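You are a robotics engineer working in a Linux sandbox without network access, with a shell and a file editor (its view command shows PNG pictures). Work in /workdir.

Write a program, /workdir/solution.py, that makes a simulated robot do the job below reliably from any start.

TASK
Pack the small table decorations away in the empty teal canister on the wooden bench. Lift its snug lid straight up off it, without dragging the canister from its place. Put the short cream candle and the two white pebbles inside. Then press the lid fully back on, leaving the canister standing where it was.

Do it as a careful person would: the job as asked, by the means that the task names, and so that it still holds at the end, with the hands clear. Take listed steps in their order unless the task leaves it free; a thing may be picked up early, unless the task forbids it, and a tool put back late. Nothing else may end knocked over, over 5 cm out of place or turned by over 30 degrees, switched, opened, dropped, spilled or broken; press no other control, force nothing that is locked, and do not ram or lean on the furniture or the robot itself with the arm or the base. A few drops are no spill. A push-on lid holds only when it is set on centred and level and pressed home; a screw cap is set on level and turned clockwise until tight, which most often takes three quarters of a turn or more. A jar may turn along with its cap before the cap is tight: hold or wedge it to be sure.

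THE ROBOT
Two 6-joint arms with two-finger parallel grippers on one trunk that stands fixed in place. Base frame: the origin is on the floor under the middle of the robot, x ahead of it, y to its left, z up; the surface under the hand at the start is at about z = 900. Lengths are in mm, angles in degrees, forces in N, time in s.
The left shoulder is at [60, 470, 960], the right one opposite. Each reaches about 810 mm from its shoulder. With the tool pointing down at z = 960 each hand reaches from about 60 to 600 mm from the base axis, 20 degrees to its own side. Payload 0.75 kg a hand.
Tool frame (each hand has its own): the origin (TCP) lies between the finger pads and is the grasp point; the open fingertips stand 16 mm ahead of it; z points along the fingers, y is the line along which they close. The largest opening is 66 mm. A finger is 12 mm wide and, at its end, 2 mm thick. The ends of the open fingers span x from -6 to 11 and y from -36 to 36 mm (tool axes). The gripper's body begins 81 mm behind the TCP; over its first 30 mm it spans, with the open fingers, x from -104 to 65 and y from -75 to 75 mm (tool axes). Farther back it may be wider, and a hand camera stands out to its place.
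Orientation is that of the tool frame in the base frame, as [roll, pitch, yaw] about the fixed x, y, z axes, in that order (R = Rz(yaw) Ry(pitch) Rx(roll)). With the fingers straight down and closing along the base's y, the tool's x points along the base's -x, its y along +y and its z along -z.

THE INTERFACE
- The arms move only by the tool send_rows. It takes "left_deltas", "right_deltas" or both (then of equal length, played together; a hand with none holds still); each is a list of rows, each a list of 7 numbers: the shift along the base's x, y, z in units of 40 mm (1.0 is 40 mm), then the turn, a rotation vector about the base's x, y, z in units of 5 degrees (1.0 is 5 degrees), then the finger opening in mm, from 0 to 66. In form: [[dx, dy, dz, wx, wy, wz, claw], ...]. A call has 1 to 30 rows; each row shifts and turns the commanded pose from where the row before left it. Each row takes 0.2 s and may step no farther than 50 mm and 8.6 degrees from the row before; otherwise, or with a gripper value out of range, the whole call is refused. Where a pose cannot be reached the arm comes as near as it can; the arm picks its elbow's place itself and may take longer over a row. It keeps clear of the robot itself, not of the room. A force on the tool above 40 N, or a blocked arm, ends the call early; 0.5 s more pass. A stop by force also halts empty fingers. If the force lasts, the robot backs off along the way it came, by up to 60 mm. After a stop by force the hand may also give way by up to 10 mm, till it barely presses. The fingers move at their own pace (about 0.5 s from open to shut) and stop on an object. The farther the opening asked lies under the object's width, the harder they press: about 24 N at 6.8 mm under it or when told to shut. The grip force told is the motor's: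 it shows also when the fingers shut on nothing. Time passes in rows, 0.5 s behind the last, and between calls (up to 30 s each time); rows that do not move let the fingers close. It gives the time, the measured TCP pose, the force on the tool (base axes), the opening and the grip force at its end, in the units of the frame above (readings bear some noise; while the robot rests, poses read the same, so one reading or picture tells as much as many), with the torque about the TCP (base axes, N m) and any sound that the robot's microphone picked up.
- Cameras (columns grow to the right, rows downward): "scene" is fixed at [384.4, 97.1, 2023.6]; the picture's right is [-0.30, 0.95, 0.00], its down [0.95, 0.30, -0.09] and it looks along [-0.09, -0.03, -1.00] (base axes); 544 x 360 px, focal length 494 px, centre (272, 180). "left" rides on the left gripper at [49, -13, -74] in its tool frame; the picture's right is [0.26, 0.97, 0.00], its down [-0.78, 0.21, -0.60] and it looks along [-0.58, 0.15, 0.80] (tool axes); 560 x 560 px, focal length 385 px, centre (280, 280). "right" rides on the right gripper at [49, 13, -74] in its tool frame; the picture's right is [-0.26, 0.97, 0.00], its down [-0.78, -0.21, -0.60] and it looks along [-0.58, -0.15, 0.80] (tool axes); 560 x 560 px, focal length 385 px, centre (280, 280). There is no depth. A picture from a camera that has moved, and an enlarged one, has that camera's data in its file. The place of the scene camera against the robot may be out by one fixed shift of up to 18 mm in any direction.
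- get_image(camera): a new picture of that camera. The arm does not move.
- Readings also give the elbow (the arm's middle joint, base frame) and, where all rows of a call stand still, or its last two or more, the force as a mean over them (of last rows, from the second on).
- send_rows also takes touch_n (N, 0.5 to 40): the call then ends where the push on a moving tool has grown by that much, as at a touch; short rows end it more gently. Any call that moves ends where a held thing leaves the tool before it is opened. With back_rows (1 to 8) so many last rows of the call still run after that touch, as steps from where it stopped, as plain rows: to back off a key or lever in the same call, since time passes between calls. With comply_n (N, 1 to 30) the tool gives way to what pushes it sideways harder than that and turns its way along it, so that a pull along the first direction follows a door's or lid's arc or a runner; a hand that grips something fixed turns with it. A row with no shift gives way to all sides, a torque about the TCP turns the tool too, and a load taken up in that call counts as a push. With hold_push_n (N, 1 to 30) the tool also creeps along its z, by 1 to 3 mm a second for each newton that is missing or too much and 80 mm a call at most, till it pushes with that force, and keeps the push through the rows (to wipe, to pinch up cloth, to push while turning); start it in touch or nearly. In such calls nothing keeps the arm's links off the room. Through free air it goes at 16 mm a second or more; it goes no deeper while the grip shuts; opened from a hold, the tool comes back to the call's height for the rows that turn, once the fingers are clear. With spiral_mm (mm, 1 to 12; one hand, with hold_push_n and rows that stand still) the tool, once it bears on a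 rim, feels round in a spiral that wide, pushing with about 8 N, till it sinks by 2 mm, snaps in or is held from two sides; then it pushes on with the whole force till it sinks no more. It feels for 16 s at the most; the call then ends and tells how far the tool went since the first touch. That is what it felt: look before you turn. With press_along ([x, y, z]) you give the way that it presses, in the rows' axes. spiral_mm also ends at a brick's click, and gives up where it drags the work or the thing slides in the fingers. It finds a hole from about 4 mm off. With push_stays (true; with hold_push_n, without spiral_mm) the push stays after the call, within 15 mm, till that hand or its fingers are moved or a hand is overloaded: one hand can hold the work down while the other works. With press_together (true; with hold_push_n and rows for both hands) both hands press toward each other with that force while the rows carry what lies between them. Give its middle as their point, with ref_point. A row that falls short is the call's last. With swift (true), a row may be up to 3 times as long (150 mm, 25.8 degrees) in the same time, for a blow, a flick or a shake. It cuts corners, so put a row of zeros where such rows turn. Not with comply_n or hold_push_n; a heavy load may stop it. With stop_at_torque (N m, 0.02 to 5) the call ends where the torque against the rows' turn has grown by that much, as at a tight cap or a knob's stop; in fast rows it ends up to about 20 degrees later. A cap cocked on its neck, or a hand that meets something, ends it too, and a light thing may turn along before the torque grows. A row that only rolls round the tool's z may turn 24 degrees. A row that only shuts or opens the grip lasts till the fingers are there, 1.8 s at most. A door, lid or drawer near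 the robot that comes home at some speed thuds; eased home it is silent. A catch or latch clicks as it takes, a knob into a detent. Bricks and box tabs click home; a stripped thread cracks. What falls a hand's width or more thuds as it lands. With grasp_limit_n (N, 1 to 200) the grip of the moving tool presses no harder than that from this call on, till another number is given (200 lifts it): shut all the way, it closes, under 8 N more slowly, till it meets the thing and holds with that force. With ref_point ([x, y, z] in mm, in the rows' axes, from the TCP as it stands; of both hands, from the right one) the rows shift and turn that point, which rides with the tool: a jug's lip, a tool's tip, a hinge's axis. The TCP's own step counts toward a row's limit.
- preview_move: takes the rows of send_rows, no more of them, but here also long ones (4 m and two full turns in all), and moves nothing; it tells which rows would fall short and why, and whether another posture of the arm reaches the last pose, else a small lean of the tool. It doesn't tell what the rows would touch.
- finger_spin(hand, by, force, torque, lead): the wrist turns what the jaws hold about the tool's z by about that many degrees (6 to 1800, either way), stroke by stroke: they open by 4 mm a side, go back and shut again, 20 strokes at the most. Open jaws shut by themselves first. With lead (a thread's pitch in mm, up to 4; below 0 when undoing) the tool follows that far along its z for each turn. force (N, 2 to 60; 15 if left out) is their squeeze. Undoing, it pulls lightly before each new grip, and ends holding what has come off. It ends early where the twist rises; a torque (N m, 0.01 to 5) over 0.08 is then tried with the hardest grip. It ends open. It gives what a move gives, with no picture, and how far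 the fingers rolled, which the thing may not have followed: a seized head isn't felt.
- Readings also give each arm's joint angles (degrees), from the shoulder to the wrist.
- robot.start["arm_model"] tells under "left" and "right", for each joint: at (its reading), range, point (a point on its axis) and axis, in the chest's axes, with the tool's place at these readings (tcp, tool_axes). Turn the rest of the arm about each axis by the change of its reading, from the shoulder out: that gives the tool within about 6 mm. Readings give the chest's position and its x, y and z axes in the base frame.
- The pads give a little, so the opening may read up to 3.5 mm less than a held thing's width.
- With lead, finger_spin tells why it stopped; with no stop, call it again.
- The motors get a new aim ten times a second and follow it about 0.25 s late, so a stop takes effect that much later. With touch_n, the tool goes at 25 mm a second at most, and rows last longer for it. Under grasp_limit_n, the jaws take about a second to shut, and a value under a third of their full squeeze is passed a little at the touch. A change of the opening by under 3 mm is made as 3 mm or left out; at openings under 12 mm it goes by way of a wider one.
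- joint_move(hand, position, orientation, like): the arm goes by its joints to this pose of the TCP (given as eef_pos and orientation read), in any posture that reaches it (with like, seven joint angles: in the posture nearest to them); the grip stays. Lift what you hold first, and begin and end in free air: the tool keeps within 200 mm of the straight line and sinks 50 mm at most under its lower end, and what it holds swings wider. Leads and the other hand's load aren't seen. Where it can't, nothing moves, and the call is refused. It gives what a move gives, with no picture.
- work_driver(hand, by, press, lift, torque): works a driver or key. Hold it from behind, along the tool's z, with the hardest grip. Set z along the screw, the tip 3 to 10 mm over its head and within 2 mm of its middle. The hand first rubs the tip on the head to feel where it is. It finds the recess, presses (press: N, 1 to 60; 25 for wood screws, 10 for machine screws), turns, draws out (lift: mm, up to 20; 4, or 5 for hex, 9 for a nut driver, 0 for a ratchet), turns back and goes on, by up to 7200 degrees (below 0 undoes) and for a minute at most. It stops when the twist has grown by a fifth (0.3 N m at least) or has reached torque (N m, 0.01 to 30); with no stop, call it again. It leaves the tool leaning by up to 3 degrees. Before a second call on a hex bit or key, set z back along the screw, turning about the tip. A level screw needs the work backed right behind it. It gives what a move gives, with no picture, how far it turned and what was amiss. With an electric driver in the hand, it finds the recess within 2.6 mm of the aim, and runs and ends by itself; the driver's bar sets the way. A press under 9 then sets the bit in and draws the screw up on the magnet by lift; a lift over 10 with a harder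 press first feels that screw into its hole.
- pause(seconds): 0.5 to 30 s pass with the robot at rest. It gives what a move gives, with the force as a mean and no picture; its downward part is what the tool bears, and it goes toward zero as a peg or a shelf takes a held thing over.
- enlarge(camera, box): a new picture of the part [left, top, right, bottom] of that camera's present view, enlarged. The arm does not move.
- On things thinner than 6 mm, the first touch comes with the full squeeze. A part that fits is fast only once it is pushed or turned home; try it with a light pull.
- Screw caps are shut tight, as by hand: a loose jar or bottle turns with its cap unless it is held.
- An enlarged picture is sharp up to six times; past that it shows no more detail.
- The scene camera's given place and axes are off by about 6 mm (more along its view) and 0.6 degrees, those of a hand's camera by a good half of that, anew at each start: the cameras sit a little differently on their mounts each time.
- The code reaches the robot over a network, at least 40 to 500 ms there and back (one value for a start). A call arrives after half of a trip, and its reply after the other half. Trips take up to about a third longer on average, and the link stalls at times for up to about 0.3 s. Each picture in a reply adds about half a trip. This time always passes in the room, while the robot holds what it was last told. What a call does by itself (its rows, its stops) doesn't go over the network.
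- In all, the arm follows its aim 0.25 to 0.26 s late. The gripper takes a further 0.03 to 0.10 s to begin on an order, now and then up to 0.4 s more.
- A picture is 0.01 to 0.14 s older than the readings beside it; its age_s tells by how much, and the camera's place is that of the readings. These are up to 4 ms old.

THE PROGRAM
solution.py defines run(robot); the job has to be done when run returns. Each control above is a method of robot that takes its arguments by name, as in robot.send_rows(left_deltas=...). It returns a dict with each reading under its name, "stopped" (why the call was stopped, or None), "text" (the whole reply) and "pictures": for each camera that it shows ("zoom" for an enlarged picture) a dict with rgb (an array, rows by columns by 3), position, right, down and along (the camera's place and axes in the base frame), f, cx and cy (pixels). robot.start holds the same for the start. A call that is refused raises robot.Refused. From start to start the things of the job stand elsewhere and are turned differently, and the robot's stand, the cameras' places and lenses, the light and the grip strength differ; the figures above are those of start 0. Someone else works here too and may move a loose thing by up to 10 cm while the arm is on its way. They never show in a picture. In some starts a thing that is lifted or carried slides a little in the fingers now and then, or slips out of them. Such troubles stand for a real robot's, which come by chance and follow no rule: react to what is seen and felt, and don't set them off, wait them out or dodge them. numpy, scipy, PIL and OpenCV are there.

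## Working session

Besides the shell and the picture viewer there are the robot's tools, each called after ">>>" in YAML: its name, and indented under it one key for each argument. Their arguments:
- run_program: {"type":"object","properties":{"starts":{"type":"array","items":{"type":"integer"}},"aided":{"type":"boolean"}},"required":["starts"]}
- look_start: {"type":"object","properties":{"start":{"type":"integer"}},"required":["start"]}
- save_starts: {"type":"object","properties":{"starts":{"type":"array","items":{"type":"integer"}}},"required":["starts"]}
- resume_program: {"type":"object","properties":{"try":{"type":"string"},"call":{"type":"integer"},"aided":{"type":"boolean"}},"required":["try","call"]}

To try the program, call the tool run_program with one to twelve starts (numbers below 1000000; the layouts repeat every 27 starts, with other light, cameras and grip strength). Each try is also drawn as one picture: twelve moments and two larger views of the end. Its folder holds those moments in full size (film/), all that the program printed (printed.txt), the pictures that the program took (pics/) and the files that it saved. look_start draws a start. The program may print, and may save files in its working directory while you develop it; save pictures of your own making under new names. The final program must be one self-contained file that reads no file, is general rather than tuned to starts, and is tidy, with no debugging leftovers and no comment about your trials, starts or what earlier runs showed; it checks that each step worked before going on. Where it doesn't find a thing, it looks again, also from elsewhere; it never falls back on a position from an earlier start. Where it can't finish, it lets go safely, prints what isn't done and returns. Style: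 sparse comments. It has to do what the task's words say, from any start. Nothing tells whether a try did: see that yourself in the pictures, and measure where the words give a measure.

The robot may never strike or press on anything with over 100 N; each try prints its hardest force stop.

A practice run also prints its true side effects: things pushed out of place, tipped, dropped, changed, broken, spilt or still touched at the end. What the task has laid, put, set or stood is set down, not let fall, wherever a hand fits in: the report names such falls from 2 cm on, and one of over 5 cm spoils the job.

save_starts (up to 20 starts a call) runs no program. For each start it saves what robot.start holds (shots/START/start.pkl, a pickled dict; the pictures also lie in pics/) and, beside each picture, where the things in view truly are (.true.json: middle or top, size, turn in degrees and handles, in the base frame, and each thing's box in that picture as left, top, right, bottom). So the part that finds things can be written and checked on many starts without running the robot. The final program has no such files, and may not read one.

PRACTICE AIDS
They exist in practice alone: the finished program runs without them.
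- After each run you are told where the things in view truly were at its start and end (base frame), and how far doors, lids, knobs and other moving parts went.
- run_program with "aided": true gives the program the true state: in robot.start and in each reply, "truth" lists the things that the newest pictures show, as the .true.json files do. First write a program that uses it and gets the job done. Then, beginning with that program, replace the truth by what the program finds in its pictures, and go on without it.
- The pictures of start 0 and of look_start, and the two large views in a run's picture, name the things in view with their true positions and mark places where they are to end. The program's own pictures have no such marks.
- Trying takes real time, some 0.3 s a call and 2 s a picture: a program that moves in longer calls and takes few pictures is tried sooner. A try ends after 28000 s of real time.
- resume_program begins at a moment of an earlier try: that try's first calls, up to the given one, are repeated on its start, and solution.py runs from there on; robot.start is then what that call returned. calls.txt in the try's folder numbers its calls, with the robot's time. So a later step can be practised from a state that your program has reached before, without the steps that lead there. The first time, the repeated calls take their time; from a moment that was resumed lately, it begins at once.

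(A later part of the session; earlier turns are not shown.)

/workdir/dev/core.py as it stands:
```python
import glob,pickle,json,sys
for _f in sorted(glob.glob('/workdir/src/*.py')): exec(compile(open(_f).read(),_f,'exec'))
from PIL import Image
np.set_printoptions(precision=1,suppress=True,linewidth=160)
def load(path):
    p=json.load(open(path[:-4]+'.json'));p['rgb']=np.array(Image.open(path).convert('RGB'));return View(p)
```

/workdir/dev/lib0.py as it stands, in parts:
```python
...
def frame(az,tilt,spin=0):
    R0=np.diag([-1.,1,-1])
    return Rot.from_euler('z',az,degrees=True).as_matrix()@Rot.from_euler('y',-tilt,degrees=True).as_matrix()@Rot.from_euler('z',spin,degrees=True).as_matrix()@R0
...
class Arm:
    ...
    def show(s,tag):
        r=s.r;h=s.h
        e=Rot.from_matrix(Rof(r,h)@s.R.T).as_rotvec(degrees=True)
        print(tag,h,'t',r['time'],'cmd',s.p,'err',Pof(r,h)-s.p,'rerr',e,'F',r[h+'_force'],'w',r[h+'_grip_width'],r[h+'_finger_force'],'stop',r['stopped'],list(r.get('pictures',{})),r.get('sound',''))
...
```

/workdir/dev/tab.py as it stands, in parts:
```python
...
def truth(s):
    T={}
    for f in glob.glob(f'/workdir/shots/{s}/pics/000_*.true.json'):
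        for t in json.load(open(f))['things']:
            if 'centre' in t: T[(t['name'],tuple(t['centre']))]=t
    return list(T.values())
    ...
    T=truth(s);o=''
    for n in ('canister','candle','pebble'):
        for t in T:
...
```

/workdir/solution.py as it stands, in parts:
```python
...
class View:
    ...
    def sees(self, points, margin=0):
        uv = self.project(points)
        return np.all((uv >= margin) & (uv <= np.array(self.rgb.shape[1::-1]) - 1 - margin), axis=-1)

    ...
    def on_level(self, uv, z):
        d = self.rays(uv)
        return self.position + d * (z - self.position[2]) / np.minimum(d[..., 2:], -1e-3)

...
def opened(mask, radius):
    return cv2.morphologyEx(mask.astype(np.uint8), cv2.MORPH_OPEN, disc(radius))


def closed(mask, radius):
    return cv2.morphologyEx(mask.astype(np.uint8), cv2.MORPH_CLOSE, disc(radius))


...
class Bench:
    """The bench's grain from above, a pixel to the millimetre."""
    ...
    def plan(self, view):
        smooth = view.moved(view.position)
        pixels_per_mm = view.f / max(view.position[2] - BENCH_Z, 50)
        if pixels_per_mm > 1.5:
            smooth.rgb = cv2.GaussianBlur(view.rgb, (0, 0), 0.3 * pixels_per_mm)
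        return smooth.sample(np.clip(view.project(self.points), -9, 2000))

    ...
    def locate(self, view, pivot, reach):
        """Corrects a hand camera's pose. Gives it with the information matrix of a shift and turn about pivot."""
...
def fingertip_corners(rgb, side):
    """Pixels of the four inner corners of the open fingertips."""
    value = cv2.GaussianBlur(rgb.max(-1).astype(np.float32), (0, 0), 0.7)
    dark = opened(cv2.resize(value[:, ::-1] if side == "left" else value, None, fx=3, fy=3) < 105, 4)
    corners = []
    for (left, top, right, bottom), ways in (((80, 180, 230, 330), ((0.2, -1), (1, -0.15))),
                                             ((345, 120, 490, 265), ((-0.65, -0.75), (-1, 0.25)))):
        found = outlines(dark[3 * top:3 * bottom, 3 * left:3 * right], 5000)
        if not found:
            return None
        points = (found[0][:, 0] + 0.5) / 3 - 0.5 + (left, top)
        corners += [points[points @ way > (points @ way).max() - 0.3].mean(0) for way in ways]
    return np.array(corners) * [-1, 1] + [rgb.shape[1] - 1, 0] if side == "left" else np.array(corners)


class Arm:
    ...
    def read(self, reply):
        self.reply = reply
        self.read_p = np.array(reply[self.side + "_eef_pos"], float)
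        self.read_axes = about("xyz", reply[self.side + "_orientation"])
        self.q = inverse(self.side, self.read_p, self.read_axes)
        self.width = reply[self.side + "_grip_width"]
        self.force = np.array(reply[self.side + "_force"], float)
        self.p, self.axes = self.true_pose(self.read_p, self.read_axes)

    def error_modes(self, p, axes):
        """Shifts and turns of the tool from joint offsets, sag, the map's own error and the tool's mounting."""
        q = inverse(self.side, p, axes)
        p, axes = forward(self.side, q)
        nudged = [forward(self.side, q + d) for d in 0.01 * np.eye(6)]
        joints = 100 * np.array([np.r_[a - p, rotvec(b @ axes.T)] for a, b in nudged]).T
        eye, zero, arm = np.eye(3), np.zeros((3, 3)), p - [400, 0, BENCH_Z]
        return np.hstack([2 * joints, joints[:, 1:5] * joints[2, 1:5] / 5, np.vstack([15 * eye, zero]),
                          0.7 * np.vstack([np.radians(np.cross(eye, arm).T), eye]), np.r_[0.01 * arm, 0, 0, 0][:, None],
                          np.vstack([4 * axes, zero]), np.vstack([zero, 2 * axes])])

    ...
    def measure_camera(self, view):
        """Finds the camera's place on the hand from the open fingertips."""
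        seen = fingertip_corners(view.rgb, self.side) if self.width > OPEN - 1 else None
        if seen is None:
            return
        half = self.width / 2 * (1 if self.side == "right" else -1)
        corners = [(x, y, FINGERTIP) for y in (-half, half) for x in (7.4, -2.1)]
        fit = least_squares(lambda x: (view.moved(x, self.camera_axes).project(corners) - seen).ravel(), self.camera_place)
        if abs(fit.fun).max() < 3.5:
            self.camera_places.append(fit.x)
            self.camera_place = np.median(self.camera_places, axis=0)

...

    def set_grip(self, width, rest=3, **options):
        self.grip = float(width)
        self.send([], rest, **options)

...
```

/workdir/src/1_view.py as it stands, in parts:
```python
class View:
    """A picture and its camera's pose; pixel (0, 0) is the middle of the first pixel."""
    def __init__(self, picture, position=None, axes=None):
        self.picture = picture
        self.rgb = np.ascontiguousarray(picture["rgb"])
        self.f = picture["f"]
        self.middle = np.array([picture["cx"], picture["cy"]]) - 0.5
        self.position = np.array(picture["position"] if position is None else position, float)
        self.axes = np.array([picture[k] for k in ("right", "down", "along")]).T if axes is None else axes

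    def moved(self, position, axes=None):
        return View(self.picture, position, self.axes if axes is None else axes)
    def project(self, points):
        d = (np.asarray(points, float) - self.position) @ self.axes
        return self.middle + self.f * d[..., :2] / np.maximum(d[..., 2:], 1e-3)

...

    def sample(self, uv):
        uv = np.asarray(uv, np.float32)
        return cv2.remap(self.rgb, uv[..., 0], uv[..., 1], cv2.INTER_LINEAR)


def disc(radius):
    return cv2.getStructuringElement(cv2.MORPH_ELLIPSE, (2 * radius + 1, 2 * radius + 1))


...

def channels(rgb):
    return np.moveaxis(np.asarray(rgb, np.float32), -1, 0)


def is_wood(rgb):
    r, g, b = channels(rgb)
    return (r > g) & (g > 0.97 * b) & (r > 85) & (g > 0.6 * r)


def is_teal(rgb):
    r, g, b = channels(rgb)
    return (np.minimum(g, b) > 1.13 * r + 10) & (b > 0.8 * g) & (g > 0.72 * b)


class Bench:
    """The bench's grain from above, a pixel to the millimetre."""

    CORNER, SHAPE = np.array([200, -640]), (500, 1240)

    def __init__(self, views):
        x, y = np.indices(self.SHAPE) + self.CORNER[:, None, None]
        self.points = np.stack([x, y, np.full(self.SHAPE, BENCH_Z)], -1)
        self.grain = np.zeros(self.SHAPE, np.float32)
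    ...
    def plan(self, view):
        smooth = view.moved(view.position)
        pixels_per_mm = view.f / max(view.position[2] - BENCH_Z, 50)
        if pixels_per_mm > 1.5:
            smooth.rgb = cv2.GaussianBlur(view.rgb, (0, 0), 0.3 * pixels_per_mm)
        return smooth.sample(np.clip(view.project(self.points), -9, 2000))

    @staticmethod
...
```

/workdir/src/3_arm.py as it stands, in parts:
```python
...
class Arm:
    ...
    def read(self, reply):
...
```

View /workdir/dev/v.png

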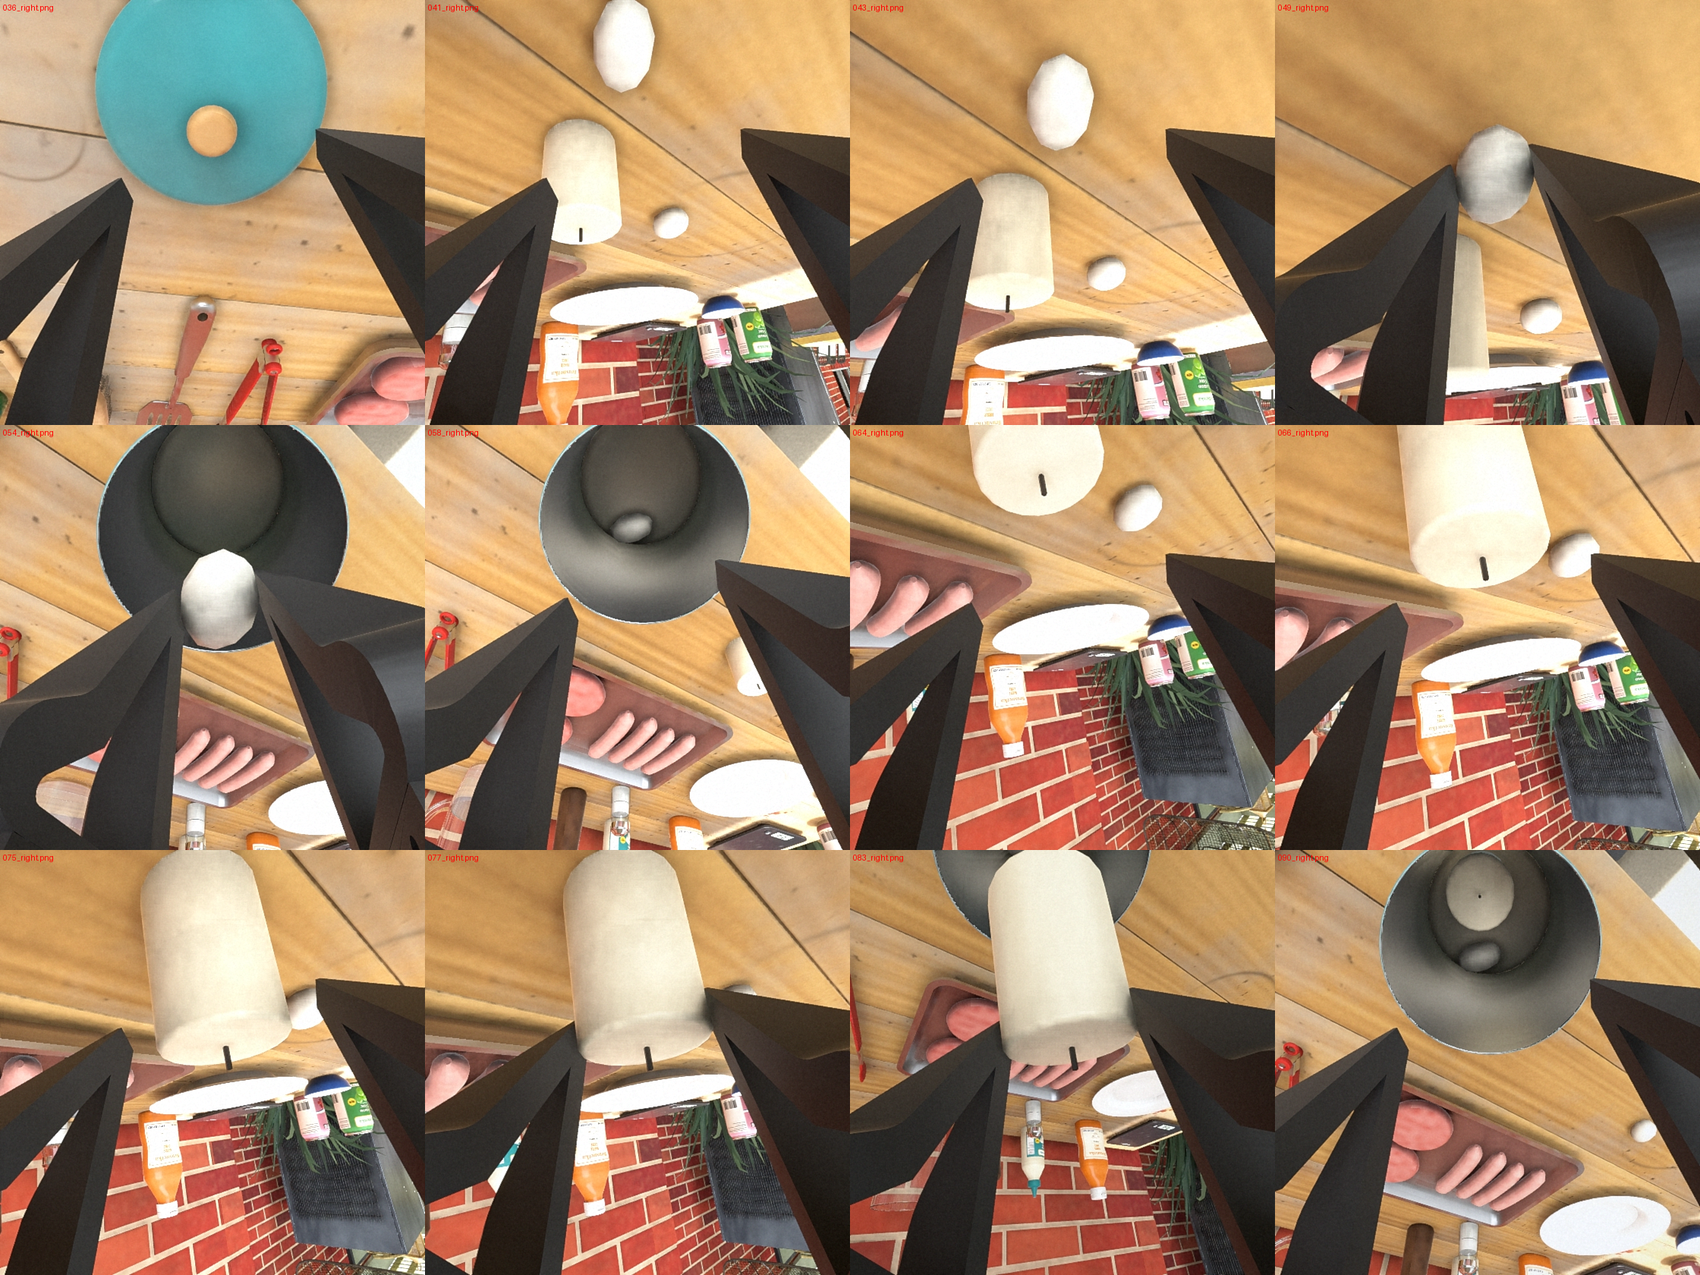

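```bash
cd /workdir; cp -r src dev/src_old; cat > src/0_head.py <<'E'
"""Pack the candle and the two pebbles into the teal canister and press its lid back on.

The scene camera gives a map of the bench's grain. Each hand picture is matched to that map, which tells
where the hand truly is. All places below are in the map's frame, in mm and degrees.
"""
from dataclasses import dataclass, field, replace
from itertools import product

import cv2
import numpy as np
from scipy.ndimage import gaussian_filter1d
from scipy.optimize import least_squares
from scipy.spatial.transform import Rotation

BENCH_Z = 900.0
UP = np.array([0.0, 0.0, 1.0])


class Unfinished(Exception):
    """A step could not be done."""


def norm(v):
    return float(np.linalg.norm(v))


def about(axis, degrees):
    return Rotation.from_euler(axis, degrees, degrees=True).as_matrix()


def turn(vector):
    return Rotation.from_rotvec(vector, degrees=True).as_matrix()


def rotvec(matrix):
    return Rotation.from_matrix(matrix).as_rotvec(degrees=True)


def heading(degrees):
    return np.array([np.cos(np.radians(degrees)), np.sin(np.radians(degrees)), 0.0])


def bearing(v):
    return float(np.degrees(np.arctan2(v[1], v[0])))


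def slant(v):
    """Angle of unit vectors to the vertical, up or down."""
    return np.degrees(np.arccos(np.minimum(abs(v[..., 2]), 1)))


def at_height(p, z):
    return np.array([p[0], p[1], z], float)


def apart(a, b):
    return np.hypot(a[..., 0] - b[..., 0], a[..., 1] - b[..., 1])
E
python3 - <<'E'
s=open('/workdir/src/1_view.py').read()
s=s.replace('''        self.axes = np.array([picture[k] for k in ("right", "down", "along")]).T if axes is None else axes
''','''        self.axes = np.array([picture[k] for k in ("right", "down", "along")]).T if axes is None else axes
        self.clear = np.ones(self.rgb.shape[:2], np.uint8)
''')
s=s.replace('''    def sample(self, uv):
        uv = np.asarray(uv, np.float32)
        return cv2.remap(self.rgb, uv[..., 0], uv[..., 1], cv2.INTER_LINEAR)
''','''    def hide(self, points):
        """Marks the part of the picture that a convex solid covers."""
        uv = np.clip(self.project(points), -3000, 3000).astype(np.int32)
        cv2.fillConvexPoly(self.clear, cv2.convexHull(uv), 0)


def sample(image, uv):
    uv = np.clip(uv, -9, 2000).astype(np.float32)
    return cv2.remap(image, uv[..., 0], uv[..., 1], cv2.INTER_LINEAR)
''')
s=s.replace('''def channels(rgb):
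    return np.moveaxis(np.asarray(rgb, np.float32), -1, 0)


def is_wood(rgb):
    r, g, b = channels(rgb)
''','''def is_wood(rgb):
    r, g, b = np.moveaxis(rgb.astype(np.float32), -1, 0)
''')
s=s[:s.index('def is_teal')]+s[s.index('class Bench'):]
s=s.replace('''        smooth = view.moved(view.position)
        pixels_per_mm = view.f / max(view.position[2] - BENCH_Z, 50)
        if pixels_per_mm > 1.5:
            smooth.rgb = cv2.GaussianBlur(view.rgb, (0, 0), 0.3 * pixels_per_mm)
        return smooth.sample(np.clip(view.project(self.points), -9, 2000))
''','''        pixels_per_mm = view.f / max(view.position[2] - BENCH_Z, 50)
        rgb = cv2.GaussianBlur(view.rgb, (0, 0), 0.3 * pixels_per_mm) if pixels_per_mm > 1.5 else view.rgb
        return sample(rgb, view.project(self.points))
''')
open('/workdir/src/1_view.py','w').write(s)
E
cat > src/2_shapes.py <<'E'


def revolved(profile, sides):
    return np.array([r * heading(a) + h * UP for r, h in profile for a in np.arange(sides) * 360 / sides])


CAN_RADIUS, CAN_HEIGHT, LID_SEAT, KNOB_HEIGHT = 53.0, 135.0, 121.0, 39.0
PALE, COOL = np.array([-1.3, 1.0, 1.0]), np.array([-1.0, 0.5, 0.5])

# Each kind as convex solids, with the blend of colour channels that is higher on the solid than round it.
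SHAPES = {
    "canister": [(revolved([(CAN_RADIUS, 0), (CAN_RADIUS, CAN_HEIGHT)], 48), COOL)],
    "lid": [(revolved([(56, 0), (56, 15.5), (54, 18.5), (35, 23), (7, 26)], 48), COOL),
            (revolved([(6, 33), (11, 37.5), (11, 40.5), (7.5, 44)], 24), -COOL)],
    "candle": [(revolved([(22, -30), (22, 29), (20.5, 30)], 32), PALE)],
    "pebble": [(revolved([heading(a)[:2] for a in range(-80, 81, 20)], 20) * [19, 13.5, 10.5], PALE)],
}


@dataclass(eq=False)
class Thing:
    kind: str
    p: np.ndarray
    axes: np.ndarray = field(default_factory=lambda: np.eye(3))
    size: np.ndarray = field(default_factory=lambda: np.ones(3))
    match: float = 0.0

    def solids(self):
        return [self.p + (points * self.size) @ self.axes.T for points, _ in SHAPES[self.kind]]

    def points(self):
        return np.vstack(self.solids())

    def lying(self):
        return slant(self.axes[:, 2]) > 55

    def become(self, other):
        self.p, self.axes, self.size, self.match = other.p, other.axes, other.size, other.match


def silhouette(view, points):
    """Corners of a convex solid's outline, the lengths of its sides and their outward normals."""
    uv = view.project(points)
    corners = uv[cv2.convexHull(uv.astype(np.float32), returnPoints=False)[:, 0]]
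    sides = np.roll(corners, -1, 0) - corners
    lengths = np.linalg.norm(sides, axis=1) + 1e-9
    return corners, lengths, sides[:, ::-1] * [1, -1] / lengths[:, None]


def beyond(view, points, uv):
    corners, _, outward = silhouette(view, points)
    return (uv @ outward.T - (corners * outward).sum(1)).max(1)


def edges_near(view, points, tone, reach, count):
    """The strongest fall in tone within reach (pixels) of each visible bit of an outline, and its height."""
    corners, lengths, outward = silhouette(view, points)
    way = (np.arange(count) + 0.5) * lengths.sum() / count
    side = np.searchsorted(np.cumsum(lengths), way)
    outward = outward[side]
    uv = corners[side] + (way - np.cumsum(lengths)[side] + lengths[side])[:, None] * outward[:, ::-1] * [-1, 1]
    blur = max(1.0, reach / 8)
    offsets = np.arange(-reach - 3 * blur, reach + 3 * blur, 0.5)
    lines = uv[:, None] + offsets[:, None] * outward[:, None]
    clear = cv2.erode(sample(view.clear, lines), np.ones((1, int(12 * blur) | 1)))
    fall = -gaussian_filter1d(sample(view.rgb, lines) @ tone, 2 * blur, order=1) * 5 * blur * clear
    weighted = fall * np.maximum(1 - 0.5 * (offsets / reach) ** 2, 0)
    near = abs(np.arange(len(offsets)) - weighted.argmax(1)[:, None]) <= 3 * blur
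    peak = np.maximum(fall - 0.6 * (fall * near).max(1, keepdims=True), 0) * near + 1e-9 * near
    edge = uv + (peak @ offsets / peak.sum(1))[:, None] * outward
    visible = clear[:, len(offsets) // 2] > 0
    return edge[visible], (fall * near).max(1)[visible]


def fit(view, thing, reach, rise=0.0, tilt=0.0):
    """The thing, moved so that its outline lies on the picture's edges; match is the share of it that does.

    reach and rise (mm) and tilt (degrees) tell how far its place, height and axis may be off.
    """
    pebble = thing.kind == "pebble"
    play = np.array([reach, reach, rise, tilt, tilt, 90 * (pebble or thing.lying()), 0.04 * pebble, 0.1 * pebble])
    free = play > 0

    def moved(x):
        change = np.zeros(8)
        change[free] = x * play[free]
        return replace(thing, p=thing.p + change[:3], axes=turn(change[3:6]) @ thing.axes, size=1 + np.r_[change[6:], 0])

    def misses(x):
        return np.concatenate([beyond(view, solid, uv) for solid, (uv, _) in zip(moved(x).solids(), edges)])

    scale = view.f / norm(thing.points().mean(0) - view.position)
    slack = max(0.9, 1.1 * scale)
    x = np.zeros(free.sum())
    for span in np.geomspace(max(reach * scale, 3 * slack), 2.5 * slack, 4):
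        edges = [edges_near(view, solid, tone, span, count)
                 for solid, (_, tone), count in zip(moved(x).solids(), SHAPES[thing.kind], (100, 30))]
        falls = np.concatenate([fall for _, fall in edges])
        if len(falls) < 20 or falls.max() < 15:
            return replace(thing, match=0.0)
        weights = np.clip(falls / np.percentile(falls, 70).clip(15), 0, 1)
        x = least_squares(lambda x: np.r_[misses(x) * weights / span * 6, 0.7 * x], x, loss="cauchy", max_nfev=15).x
    on_edge = (abs(misses(x)) < slack) & (falls > max(15, 0.25 * np.percentile(falls, 70)))
    return replace(moved(x), match=on_edge.sum() / max(len(falls), 50))


def blobs(view, tone, height, smallest, largest, count):
    """Places on the bench where something of that tone and of a radius between these stands out."""
    x, y = np.mgrid[220:700:3, -600:600:3]
    points = np.stack([x, y, np.full(x.shape, height)], -1)
    uv = view.project(points)
    level = np.where(sample(view.clear, uv), sample(view.rgb, uv) @ tone, -80).astype(np.float32)
    small, large = (cv2.morphologyEx(level, cv2.MORPH_OPEN, disc(r // 3)) for r in (smallest, largest))
    blob = cv2.GaussianBlur(small - large, (0, 0), smallest / 3)
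    peaks = (blob == cv2.dilate(blob, disc(2 * smallest // 3))) & (blob > 15)
    return points[peaks][np.argsort(-blob[peaks])[:count]].astype(float)


def spot(view, kind, base=BENCH_Z):
    """Things of a kind that may be in a picture, the likeliest first. base is the level that they stand on."""
    if kind in ("lid", "canister"):
        middle = 12 if kind == "lid" else 100
        guesses = [Thing(kind, at_height(p, base)) for p in blobs(view, COOL, base + middle, 33, 90, 5)]
        found = [fit(view, guess, 35) for guess in guesses]
    else:
        poses = [(10.5, np.eye(3))] if kind == "pebble" else [(30, np.eye(3))] + [
            (22, about("ZY", [yaw, 90])) for yaw in (0, 60, 120)]
        found = [fit(view, Thing(kind, at_height(p, base + z), axes), 14)
                 for z, axes in poses for p in blobs(view, PALE, base + z, 8 if kind == "pebble" else 15, 36, 6)]
    found.sort(key=lambda thing: -thing.match)
    return [a for k, a in enumerate(found) if a.match > 0.45 and all(apart(a.p, b.p) > 20 for b in found[:k])]
E
cat > dev/t1.py <<'E'
exec(open('/workdir/dev/core.py').read())
sys.path.insert(0,'/workdir/dev');from tab import truth
import time
for s in range(20):
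    st=pickle.load(open(f'/workdir/shots/{s}/start.pkl','rb'));v=View(st['pictures']['scene']);T=truth(s);t0=time.time()
    print(s,end=' ')
    for kind,base in (('lid',1021),('candle',900),('pebble',900)):
        tt=[np.array(t['centre']) for t in T if t['name']==(kind if kind!='lid' else 'canister')]
        for f in spot(v,kind,base):
            d=min([f.p[:2]-t[:2] for t in tt],key=norm) if tt else f.p[:2]
            print(f"| {kind[:3]}{'~' if f.lying() else ''} {f.match:.2f} {d.round(0) if norm(d)<40 else 'XX'+str(f.p[:2].round())}",end=' ')
    print('%.1fs'%(time.time()-t0))
E
python3 dev/t1.py
```

```text
0 | can 0.91 [1. 9.] | can~ 0.48 XX[225. 315.] | peb 0.95 XX[471. 358.] | peb 0.74 XX[555. 443.] | peb 0.61 XX[388. -41.] | peb 0.55 XX[387. -75.] | peb 0.55 XX[440. -88.] | peb 0.48 XX[453. -21.] 1.8s
1 | can 0.98 [-14.  -1.] | can~ 0.61 XX[305. 163.] | can~ 0.60 XX[ 309. -616.] | peb 1.00 [-16.  -1.] | peb 1.00 [-15.  -2.] | peb 0.97 XX[558. 168.] | peb 0.59 XX[656. 375.] | peb 0.51 XX[412. -73.] 1.7s
2 | can 1.00 [13. 11.] | can~ 0.49 XX[601. 581.] | peb 1.00 [12.  8.] | peb 1.00 [ 9. 10.] | peb 0.98 XX[471. 242.] | peb 0.68 XX[ 652. -593.] | peb 0.62 XX[ 470. -243.] 1.4s
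3 | can 0.98 [-16.  -2.] | peb 1.00 [-15.  -2.] | peb 1.00 [-12.  -1.] | peb 0.71 XX[386. 326.] | peb 0.71 XX[ 644. -454.] | peb 0.58 XX[469.  46.] | peb 0.56 XX[490. -16.] 1.3s
4 | lid 0.84 [ -6. -10.] | can 0.77 [-2. -9.] | can~ 0.58 XX[635. 601.] | peb 1.00 [ -3. -10.] | peb 0.98 XX[487. 248.] | peb 0.66 XX[345. -85.] | peb 0.59 XX[290. -35.] | peb 0.58 XX[651. 327.] | peb 0.57 XX[635. 601.] 1.3s
5 | lid 0.81 [ 2. -6.] | can 1.00 [ 1. -4.] | peb 1.00 XX[422.  26.] | peb 1.00 [ 0. -3.] | peb 1.00 [-1. -5.] | peb 0.52 XX[ 466. -186.] | peb 0.50 XX[474. -99.] 1.3s
6 | lid 0.84 [  5. -10.] | can 0.97 [ 6. -8.] | can~ 0.66 XX[586. 608.] | peb 1.00 [ 4. -8.] | peb 1.00 [ 4. -8.] | peb 0.99 XX[452.  88.] | peb 0.59 XX[397.  24.] | peb 0.57 XX[434. -26.] 1.3s
7 | can 1.00 [3. 7.] | can~ 0.46 XX[ 642. -151.] | peb 1.00 [2. 6.] | peb 1.00 [2. 7.] | peb 0.75 XX[492. 403.] | peb 0.59 XX[471. -85.] | peb 0.59 XX[473. -18.] | peb 0.50 XX[236. 539.] 1.3s
8 | lid 0.83 [-8. 18.] | can 0.76 [-6. 21.] | can~ 0.48 XX[ 635. -135.] | peb 1.00 XX[421. 185.] | peb 1.00 [-6. 23.] | peb 1.00 [-7. 19.] | peb 0.64 XX[364.   4.] | peb 0.61 XX[324. -45.] | peb 0.60 XX[ 620. -159.] 1.2s
9 | can 0.88 [ -4. -12.] | peb 1.00 [ -4. -12.] | peb 1.00 [ -4. -13.] | peb 0.86 XX[589. 222.] | peb 0.64 XX[ 485. -108.] | peb 0.54 XX[ 453. -146.] | peb 0.52 XX[ 505. -188.] 1.3s
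10 | can 0.92 [-12.  -8.] | peb 0.97 XX[478. 280.] | peb 0.57 XX[374. -75.] | peb 0.52 XX[217. 440.] | peb 0.50 XX[333. -30.] | peb 0.50 XX[234. 314.] 1.3s
11 | can 1.00 [ 13. -12.] | can~ 0.51 XX[271. 446.] | can~ 0.47 XX[650. 600.] | peb 1.00 [  9. -12.] | peb 1.00 [  9. -13.] | peb 0.75 XX[446. 317.] | peb 0.60 XX[ 517. -112.] | peb 0.60 XX[ 515. -174.] | peb 0.59 XX[654. 608.] 1.4s
12 | can 1.00 [-25.  -3.] | can 0.46 XX[ 318. -118.] | can 0.46 XX[460. 496.] | peb 1.00 [-27.  -4.] | peb 1.00 [-25.  -4.] | peb 0.83 XX[371. 124.] | peb 0.75 XX[ 616. -605.] | peb 0.64 XX[ 352. -133.] | peb 0.62 XX[ 333. -191.] 1.3s
13 | can 1.00 [ 8. -3.] | peb 1.00 [ 7. -3.] | peb 1.00 [ 7. -4.] | peb 0.99 XX[516. 175.] | peb 0.52 XX[503. -51.] | peb 0.51 XX[ 500. -132.] 1.3s
14 | lid 0.77 [2. 9.] | can 1.00 [ 3. 14.] | peb 1.00 [ 1. 12.] | peb 0.96 XX[460. 167.] | peb 0.61 XX[ 338. -175.] | peb 0.57 XX[212. 262.] 1.4s
15 | lid 0.82 [  6. -10.] | can 1.00 [ 5. -7.] | can 0.48 XX[470. 540.] | peb 1.00 XX[431.  93.] | peb 1.00 [ 4. -9.] | peb 1.00 [ 4. -6.] | peb 0.59 XX[ 408. -117.] | peb 0.53 XX[ 393. -194.] | peb 0.50 XX[228. 595.] 1.4s
16 | lid 0.59 [7. 4.] | can 0.98 [7. 1.] | peb 1.00 [7. 1.] | peb 1.00 [5. 1.] | peb 0.92 XX[449. 140.] | peb 0.65 XX[243. 297.] | peb 0.60 XX[ 365. -141.] | peb 0.52 XX[ 963. -232.] 1.5s
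17 | lid 0.71 [-8.  5.] | can 0.98 [-5.  6.] | peb 1.00 [-6.  5.] | peb 1.00 [-8.  4.] | peb 0.97 XX[369. 298.] | peb 0.68 XX[615. 332.] | peb 0.60 XX[364. -82.] | peb 0.58 XX[368. -21.] 1.4s
18 | lid 0.85 [17. 10.] | can 0.92 [18. 16.] | can~ 0.58 XX[206. 602.] | can~ 0.53 XX[ 649. -518.] | peb 1.00 [16. 12.] | peb 1.00 [16. 14.] | peb 0.91 XX[485. 276.] | peb 0.59 XX[ 410. -221.] | peb 0.56 XX[ 370. -178.] | peb 0.54 XX[222. 603.] 1.3s
19 | can 0.99 [8. 0.] | peb 1.00 [ 7. -1.] | peb 1.00 [6. 1.] | peb 0.85 XX[437. -17.] | peb 0.68 XX[617. 243.] | peb 0.61 XX[ 458. -255.] | peb 0.59 XX[ 411. -263.] 1.4s
```

```bash
cd /workdir; python3 - <<'E'
s=open('/workdir/src/2_shapes.py').read()
s=s.replace('''def revolved(profile, sides):
    return np.array([r * heading(a) + h * UP for r, h in profile for a in np.arange(sides) * 360 / sides])

''','''def revolved(profile, sides):
    return np.array([r * heading(a) + h * UP for r, h in profile for a in np.arange(sides) * 360 / sides])


def cool(rgb):
    return rgb @ [-1.0, 0.5, 0.5]


def warm(rgb):
    return -cool(rgb)


def pale(rgb):
    return rgb @ [-1.3, 1.0, 1.0] - 3 * np.maximum(rgb @ [-1.0, 1.0, 0.0], 0)

''')
s=s.replace("PALE, COOL = np.array([-1.3, 1.0, 1.0]), np.array([-1.0, 0.5, 0.5])\n","")
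s=s.replace("with the blend of colour channels that is higher on the solid than round it","with the tone that is higher on the solid than round it")
s=s.replace("-COOL","warm").replace("COOL","cool").replace("PALE","pale")
s=s.replace("sample(view.rgb, lines) @ tone","tone(sample(view.rgb, lines))").replace("sample(view.rgb, uv) @ tone","tone(sample(view.rgb, uv))")
s=s.replace('''size=1 + np.r_[change[6:], 0])''','''size=1 + np.r_[change[6:], 0])''')
s=s.replace('''        return replace(thing, p=thing.p + change[:3], axes=turn(change[3:6]) @ thing.axes, size=1 + np.r_[change[6:], 0])
''','''        size = 1 + np.tanh(np.r_[change[6:], 0]) * [0.1, 0.18, 0]
        return replace(thing, p=thing.p + change[:3], axes=turn(change[3:6]) @ thing.axes, size=size)
''').replace("0.04 * pebble, 0.1 * pebble]","pebble / 2, pebble / 2]")
s=s.replace('''        middle = 12 if kind == "lid" else 100
        guesses = [Thing(kind, at_height(p, base)) for p in blobs(view, cool, base + middle, 33, 90, 5)]
        found = [fit(view, guess, 35) for guess in guesses]
''','''        middle = 12 if kind == "lid" else 100
        found = [fit(view, Thing(kind, at_height(p, base)), 35) for p in blobs(view, cool, base + middle, 33, 90, 5)]
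''')
open('/workdir/src/2_shapes.py','w').write(s)
E
cat > dev/t1.py <<'E'
exec(open('/workdir/dev/core.py').read())
sys.path.insert(0,'/workdir/dev');from tab import truth
import time
for s in range(20):
    st=pickle.load(open(f'/workdir/shots/{s}/start.pkl','rb'));v=View(st['pictures']['scene']);T=truth(s);t0=time.time()
    print(s,end=' ')
    for kind in ('canister','candle','pebble'):
        tt=[np.array(t['centre']) for t in T if t['name']==kind]
        for f in spot(v,kind):
            d=min([f.p[:2]-t[:2] for t in tt],key=norm) if tt else f.p[:2]
            print(f"| {kind[:4]}{'~' if f.lying() else ''} {f.match:.2f} {d.round(0) if norm(d)<40 else 'XX'+str(f.p[:2].round())}",end=' ')
            if kind=='canister':
                l=fit(v,Thing('lid',f.p+UP*LID_SEAT),12);print('lid %.2f'%l.match,(l.p-f.p)[:2].round(),end=' ')
    print('%.1fs'%(time.time()-t0))
E
python3 dev/t1.py
```

```text
0 | cand 0.90 [1. 9.] | cand~ 0.48 XX[225. 315.] | pebb 1.00 [-0.  8.] | pebb 0.54 XX[472. 365.] 1.3s
1 | cand 1.00 [-14.  -1.] | cand~ 0.62 XX[305. 158.] | cand~ 0.60 XX[ 309. -616.] | pebb 1.00 [-16.  -1.] | pebb 1.00 [-15.  -2.] | pebb 0.52 XX[569. 175.] 1.5s
2 | cani 0.76 [14.  1.] lid 0.77 [-3.  3.] | cand 1.00 [13. 11.] | cand~ 0.51 XX[600. 580.] | cand~ 0.48 XX[206. 591.] | pebb 1.00 [12.  8.] | pebb 1.00 [ 8. 10.] | pebb 0.57 XX[ 573. -551.] | pebb 0.52 XX[486. 248.] 1.2s
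3 | cani 0.82 [-6.  0.] lid 0.77 [-3. -1.] | cand 0.98 [-16.  -2.] | pebb 1.00 [-15.  -2.] | pebb 1.00 [-12.  -1.] | pebb 0.62 XX[ 645. -450.] | pebb 0.57 XX[ 558. -446.] | pebb 0.53 XX[394. 332.] 1.7s
4 | cani 0.57 [ -9. -10.] lid 0.85 [ 3. -0.] | cand 0.77 [-2. -9.] | cand~ 0.56 XX[633. 601.] | pebb 1.00 [ -3. -10.] | pebb 1.00 [-3. -8.] | pebb 0.70 XX[ 604. -555.] | pebb 0.55 XX[481. 245.] 1.3s
5 | cani 0.69 [ 4. -8.] lid 0.82 [-2.  2.] | cand 1.00 [ 1. -4.] | cand~ 0.66 XX[339. 536.] | pebb 1.00 [ 0. -3.] | pebb 1.00 [-1. -5.] | pebb 0.51 XX[433.  31.] 1.2s
6 | cani 0.63 [ 7. -9.] lid 0.84 [-3. -1.] | cand 0.97 [ 6. -8.] | cand~ 0.64 XX[589. 606.] | cand~ 0.47 XX[485. 593.] | pebb 1.00 [ 4. -8.] | pebb 1.00 [ 4. -8.] | pebb 0.53 XX[460.  87.] | pebb 0.48 XX[599. 597.] 1.3s
7 | cani 0.94 [4. 4.] lid 0.78 [-3. -1.] | cand 1.00 [3. 8.] | cand~ 0.46 XX[ 642. -151.] | pebb 1.00 [2. 6.] | pebb 1.00 [2. 7.] | pebb 0.54 XX[ 694. -471.] | pebb 0.51 XX[502. 413.] 1.3s
8 | cani 0.56 [-11.  20.] lid 0.85 [ 3. -1.] | cand 0.76 [-6. 21.] | cand~ 0.48 XX[ 635. -135.] | pebb 1.00 [-6. 23.] | pebb 1.00 [-7. 19.] | pebb 0.54 XX[422. 178.] | pebb 0.46 XX[657. -46.] 1.2s
9 | cand 0.88 [ -4. -12.] | pebb 1.00 [ -4. -12.] | pebb 1.00 [ -4. -13.] 1.4s
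10 | cand 0.92 [-12.  -8.] | pebb 1.00 [-14.  -6.] | pebb 1.00 [-15.  -8.] | pebb 0.53 XX[485. 282.] 1.4s
11 | cani 0.89 [ 11. -14.] lid 0.77 [-3.  1.] | cand 1.00 [ 13. -12.] | cand~ 0.53 XX[271. 446.] | cand~ 0.48 XX[532. 595.] | cand~ 0.46 XX[649. 597.] | pebb 1.00 [  9. -13.] | pebb 1.00 [  9. -12.] | pebb 0.53 XX[454. 322.] | pebb 0.51 XX[279. 467.] 1.2s
12 | cani 0.99 [-22.  -2.] lid 0.73 [-3.  1.] | cand 1.00 [-25.  -3.] | cand~ 0.48 XX[390. 488.] | cand 0.46 XX[460. 496.] | pebb 1.00 [-27.  -4.] | pebb 1.00 [-25.  -4.] | pebb 0.67 XX[ 617. -605.] | pebb 0.66 XX[ 546. -574.] | pebb 0.55 XX[378. 125.] | pebb 0.48 XX[380. 576.] 1.3s
13 | cani 0.89 [11. -5.] lid 0.78 [-3.  0.] | cand 1.00 [ 8. -3.] | pebb 1.00 [ 7. -3.] | pebb 1.00 [ 7. -4.] | pebb 0.54 XX[ 695. -541.] | pebb 0.52 XX[530. 185.] 1.2s
14 | cani 0.56 [4. 6.] lid 0.77 [-2.  3.] | cand 1.00 [ 3. 14.] | pebb 1.00 [ 1. 12.] | pebb 1.00 [ 1. 13.] | pebb 0.52 XX[475. 167.] 1.2s
15 | cani 0.68 [  8. -13.] lid 0.82 [-2.  3.] | cand 1.00 [ 5. -7.] | cand 0.48 XX[470. 540.] | pebb 1.00 [ 4. -9.] | pebb 1.00 [ 4. -6.] | pebb 0.57 XX[ 654. -596.] | pebb 0.55 XX[448.  95.] 1.3s
16 | cani 0.95 [8. 0.] lid 0.58 [-1.  4.] | cand 0.98 [7. 1.] | pebb 1.00 [7. 1.] | pebb 1.00 [5. 1.] | pebb 0.61 XX[243. 295.] | pebb 0.53 XX[455. 137.] | pebb 0.50 XX[ 703. -255.] 1.3s
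17 | cani 0.83 [-6.  3.] lid 0.69 [-2.  2.] | cand 0.98 [-5.  6.] | cand~ 0.45 XX[ 590. -376.] | pebb 1.00 [-6.  5.] | pebb 1.00 [-8.  4.] | pebb 0.51 XX[375. 302.] 1.2s
18 | cani 0.59 [17.  7.] lid 0.85 [0. 3.] | cand 0.92 [18. 16.] | cand~ 0.58 XX[206. 602.] | cand~ 0.53 XX[ 649. -518.] | pebb 1.00 [16. 12.] | pebb 1.00 [16. 14.] | pebb 0.59 XX[ 635. -521.] 1.1s
19 | cani 0.67 [10. -5.] lid 0.72 [-1.  3.] | cand 0.99 [8. 0.] | pebb 1.00 [ 7. -1.] | pebb 1.00 [6. 1.] | pebb 0.51 XX[443. -22.] 1.2s
```

```bash
cd /workdir; python3 - <<'E'
s=open('src/0_head.py').read()
s=s.replace('''class Unfinished(Exception):
    """A step could not be done."""
''','''class Setback(Exception):
    """A step did not go as meant."""
''')
open('src/0_head.py','w').write(s)

s=open('src/2_shapes.py').read()
s=s[:s.index('def spot(')]+'''def spot(view, kind):
    """Things of a kind that may be in a picture, the likeliest first."""
    if kind in ("canister", "lid"):
        found = [fit(view, Thing("canister", at_height(p, BENCH_Z)), 35) for p in blobs(view, cool, 100, 33, 90)]
        if kind == "lid":
            found = [fit(view, Thing(kind, can.p + UP * LID_SEAT), 14, rise=5) for can in found]
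            found += [fit(view, Thing(kind, at_height(p, BENCH_Z)), 25) for p in blobs(view, cool, 12, 33, 90)]
    else:
        poses = [(10.5, np.eye(3))] if kind == "pebble" else [(30, np.eye(3))] + [
            (22, about("ZY", [yaw, 90])) for yaw in (0, 60, 120)]
        found = [fit(view, Thing(kind, p, axes), 14)
                 for height, axes in poses for p in blobs(view, pale, height, 8 if kind == "pebble" else 15, 36)]
    found.sort(key=lambda thing: -thing.match)
    return [a for k, a in enumerate(found) if a.match > 0.45 and all(apart(a.p, b.p) > 20 for b in found[:k])]
'''
s=s.replace("def blobs(view, tone, height, smallest, largest, count):","def blobs(view, tone, height, smallest, largest):").replace("np.full(x.shape, height)","np.full(x.shape, BENCH_Z + height)").replace("[:count]].astype(float)","[:6]]")
s=s.replace('''    def become(self, other):''','''    def grip_point(self):
        """The place that the fingertips pass by GRIP_DEPTH."""
        height = KNOB_HEIGHT if self.kind == "lid" else 22 if self.kind == "candle" and not self.lying() else 0
        return self.p + UP * height

    def become(self, other):''')
open('src/2_shapes.py','w').write(s)
E
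cat > src/3_arm.py <<'E'


SHOULDER = {"left": np.array([60.0, 470.0, 960.0]), "right": np.array([60.0, -470.0, 960.0])}
PARKED = np.array([240.0, 0.0, 200.0])
UPPER_ARM, FOREARM, HAND, ELBOW_BEND = 305.85, 300.0, 199.7, 11.23
WRIST_TO_TOOL = np.array([[0.0, 0, 1], [0, 1, 0], [-1, 0, 0]])
STRETCH = 585.0
# For each joint: the play that friction gives it, its sag, and the tool's travel for one degree.
PLAY = np.array([0.16, 0.88, 0.48, 0.12, 0.3, 0.12])
SAG = np.array([0.0, -0.3, -0.5, 0.0, 0.1, 0.0])
LEVER = np.radians([500.0, 500, 350, 200, 200, 60])
OPEN = 66.0
FINGERTIP = np.array([2.65, 0.0, 17.3])
GRIP_DEPTH = 6.7


def forward(side, q):
    axes = about("z", q[0])
    p = SHOULDER[side] + axes @ about("y", q[1] + ELBOW_BEND)[:, 2] * UPPER_ARM
    axes = axes @ about("y", q[1] + q[2] - 90)
    p = p + axes[:, 0] * FOREARM
    axes = axes @ about("XYX", q[3:])
    return p + axes[:, 0] * HAND, axes @ WRIST_TO_TOOL


def inverse(side, p, axes):
    wrist = p - axes[:, 2] * HAND - SHOULDER[side]
    d = np.clip(norm(wrist), 50, UPPER_ARM + FOREARM - 3)
    rise = np.degrees(np.arctan2(wrist[2], np.hypot(*wrist[:2])))
    upper = rise + np.degrees(np.arccos((UPPER_ARM ** 2 + d * d - FOREARM ** 2) / (2 * UPPER_ARM * d)))
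    fore = rise - np.degrees(np.arccos((FOREARM ** 2 + d * d - UPPER_ARM ** 2) / (2 * FOREARM * d)))
    rest = Rotation.from_matrix(about("ZY", [bearing(wrist), -fore]).T @ axes @ WRIST_TO_TOOL.T)
    shoulder = 90 - upper - ELBOW_BEND
    return np.r_[bearing(wrist), shoulder, 90 - fore - shoulder, rest.as_euler("XYX", degrees=True)]


def tool_axes(toward, lean=0.0):
    """Fingers down, then leaned so that they point toward that bearing; they close across it."""
    return about("ZY", np.stack(np.broadcast_arrays(toward, -lean), -1)) @ np.diag([-1.0, 1, -1])


def tool_bearing(axes):
    return bearing(np.cross(axes[:, 1], UP))


def finger_points(width):
    """Points on the edges of each finger, in the tool's frame."""
    return np.array([[(FINGERTIP[0] * (1 - s / 64) + x * (4.7 + 0.35 * s), y * (width / 2 + thick), FINGERTIP[2] - s)
                      for s in range(0, 65, 4) for x in (-1, 1) for thick in (0, min(2.5 + 0.47 * s, 28))]
                     for y in (-1, 1)])


def box_points(*spans):
    return np.array(list(product(*(np.linspace(a, b, (b - a) // 26 + 2) for a, b in spans))))


# The fingers' rail, the two camera housings and the motor, in the tool's frame.
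HAND_BODY = np.vstack([box_points((-20, 20), (-75, 75), (-105, -70)), box_points((40, 65), (-26, 26), (-97, -72)),
                       box_points((-104, -55), (-21, 21), (-140, -95)), box_points((-35, 35), (-35, 35), (-235, -105))])
UNDER_WRIST = box_points((-130, 0), (-25, 25), (-50, -50))


def fingertip_corners(rgb, side):
    """Pixels of the four inner corners of the open fingertips."""
    value = cv2.GaussianBlur(rgb.max(-1).astype(np.float32), (0, 0), 0.7)
    dark = opened(cv2.resize(value[:, ::-1] if side == "left" else value, None, fx=3, fy=3) < 105, 4)
    corners = []
    for (left, top, right, bottom), ways in (((80, 180, 230, 330), ((0.2, -1), (1, -0.15))),
                                             ((345, 120, 490, 265), ((-0.65, -0.75), (-1, 0.25)))):
        found = cv2.findContours(dark[3 * top:3 * bottom, 3 * left:3 * right], cv2.RETR_EXTERNAL, cv2.CHAIN_APPROX_NONE)[0]
        if not found:
            return None
        points = (max(found, key=cv2.contourArea)[:, 0] + 0.5) / 3 - 0.5 + (left, top)
        corners += [points[points @ way > (points @ way).max() - 0.3].mean(0) for way in ways]
    return np.array(corners) * [-1, 1] + [rgb.shape[1] - 1, 0] if side == "left" else np.array(corners)


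class Calibration:
    """How an arm's true pose differs from its readings, as learnt from its pictures."""

    def __init__(self, side):
        self.side, self.sightings = side, 0
        self.information, self.evidence, self.error = np.eye(23), np.zeros(23), np.zeros(23)
        self.shoulder = SHOULDER[side]

    def modes(self, p, axes):
        """Shifts and turns of the tool from joint offsets, sag, the map's own error and the tool's mounting."""
        q = inverse(self.side, p, axes)
        p, axes = forward(self.side, q)
        nudged = [forward(self.side, q + d) for d in 0.01 * np.eye(6)]
        joints = 100 * np.array([np.r_[a - p, rotvec(b @ axes.T)] for a, b in nudged]).T
        eye, zero, arm = np.eye(3), np.zeros((3, 3)), p - [400, 0, BENCH_Z]
        return np.hstack([2 * joints, joints[:, 1:5] * joints[2, 1:5] / 5, np.vstack([15 * eye, zero]),
                          0.7 * np.vstack([np.radians(np.cross(eye, arm).T), eye]), np.r_[0.01 * arm, 0, 0, 0][:, None],
                          np.vstack([4 * axes, zero]), np.vstack([zero, 2 * axes])])

    def true_pose(self, p, axes):
        off = self.modes(p, axes) @ self.error
        return p + off[:3], turn(off[3:]) @ axes

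    def as_read(self, p, axes):
        read = p, axes
        for _ in range(3):
            off = self.modes(*read) @ self.error
            read = p - off[:3], turn(-off[3:]) @ axes
        return read

    def add(self, read, true, information):
        off = np.r_[true[0] - read[0], rotvec(true[1] @ read[1].T)]
        weight = np.linalg.inv(np.linalg.inv(information) + np.diag([0.4, 0.4, 0.4, 0.1, 0.1, 0.1]) ** 2)
        modes = self.modes(*read)
        self.information += modes.T @ weight @ modes
        self.evidence += modes.T @ weight @ off
        self.error = np.linalg.solve(self.information, self.evidence)
        self.sightings += 1
        inward = -55 * np.sign(SHOULDER[self.side][1])
        p, axes = SHOULDER[self.side] + 580 * heading(inward), tool_axes(inward, 15)
        true_p, true_axes = self.true_pose(p, axes)
        self.shoulder = SHOULDER[self.side] + true_p - p - (true_axes - axes)[:, 2] * HAND


class Arm:
    """One arm with its camera. p and axes are the tool's true pose; load is what the fingers hold."""

    def __init__(self, robot, side):
        self.robot, self.side, self.bench = robot, side, None
        self.calibration = Calibration(side)
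        self.grip, self.slack, self.strain = OPEN, np.zeros(6), np.zeros(6)
        self.load = self.hold = self.plumb = None
        self.heard = ""
        self.read(robot.start)
        view = View(robot.start["pictures"][side])
        self.camera_axes = self.axes.T @ view.axes
        self.camera_place, self.camera_places = self.axes.T @ (view.position - self.p), []

    def read(self, reply):
        self.reading = np.array(reply[self.side + "_eef_pos"], float), about("xyz", reply[self.side + "_orientation"])
        self.q = inverse(self.side, *self.reading)
        self.width = reply[self.side + "_grip_width"]
        self.push = reply[self.side + "_force"][2]
        self.heard += "".join(line for line in reply["text"].splitlines() if line.startswith("heard"))
        self.update()

    def update(self):
        self.p, self.axes = self.calibration.true_pose(*self.reading)
        if self.load:
            self.load.become(self.carried(self.p, self.axes))

    def carried(self, p, axes):
        return replace(self.hold, p=p + axes @ self.hold.p, axes=axes @ self.hold.axes)

    def note_hold(self, thing):
        self.hold = replace(thing, p=self.axes.T @ (thing.p - self.p), axes=self.axes.T @ thing.axes)
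        self.update()

    def levelled(self, toward):
        """Axes of the tool, facing that bearing, with which the load is as level as it stood."""
        axes = Rotation.align_vectors(UP, self.load.axes @ self.plumb)[0].as_matrix() @ self.axes
        return about("z", toward - tool_bearing(axes)) @ axes

    def posed(self, view):
        view = view.moved(self.p + self.axes @ self.camera_place, self.axes @ self.camera_axes)
        for finger in finger_points(self.width - 2):
            view.hide(self.p + finger @ self.axes.T)
        return view

    def look(self):
        """Takes a picture and learns from it where the camera sits and where the hand is."""
        view = View(self.robot.get_image(camera=self.side)["pictures"][self.side])
        self.measure_camera(view)
        sightings = self.calibration.sightings
        found = self.bench.locate(self.posed(view), self.p, 25 if sightings > 1 else 75)
        if found:
            axes = found[0].axes @ self.camera_axes.T
            p = found[0].position - axes @ self.camera_place
            if sightings < 4 or norm(p - self.p) < 15:
                self.calibration.add(self.reading, (p, axes), found[1])
                self.update()
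        return self.posed(view)

    def measure_camera(self, view):
        """Finds the camera's place on the hand from the open fingertips."""
        seen = fingertip_corners(view.rgb, self.side) if self.width > OPEN - 1 else None
        if seen is None:
            return
        half = self.width / 2 * (1 if self.side == "right" else -1)
        corners = [(x, y, 16.0) for y in (-half, half) for x in (7.4, -2.1)]
        best = least_squares(lambda x: (view.moved(x, self.camera_axes).project(corners) - seen).ravel(), self.camera_place)
        if abs(best.fun).max() < 3.5:
            self.camera_places.append(best.x)
            self.camera_place = np.median(self.camera_places, axis=0)

    def facing(self, p):
        return bearing(p - self.calibration.shoulder)

    def reaches(self, p, axes):
        return np.linalg.norm(p - axes[..., 2] * HAND - self.calibration.shoulder, axis=-1) <= STRETCH

    def backed(self, p, axes, distance=0.0):
        """The pose that looks at p from so far back, leaned as much as the arm needs to get there."""
        leaned = turn(np.arange(0, 60, 0.5)[:, None] * heading(self.facing(p) - 90)) @ axes
        places = p + leaned @ [0.3, 0, -0.95] * distance
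        first = self.reaches(places, leaned).argmax()
        return places[first], leaned[first]

    def body(self, p, axes, width):
        """Points on the hand, its load and the wrist, for one pose or for many."""
        own = np.vstack([HAND_BODY, *finger_points(width)] + ([self.hold.points()] if self.load else []))
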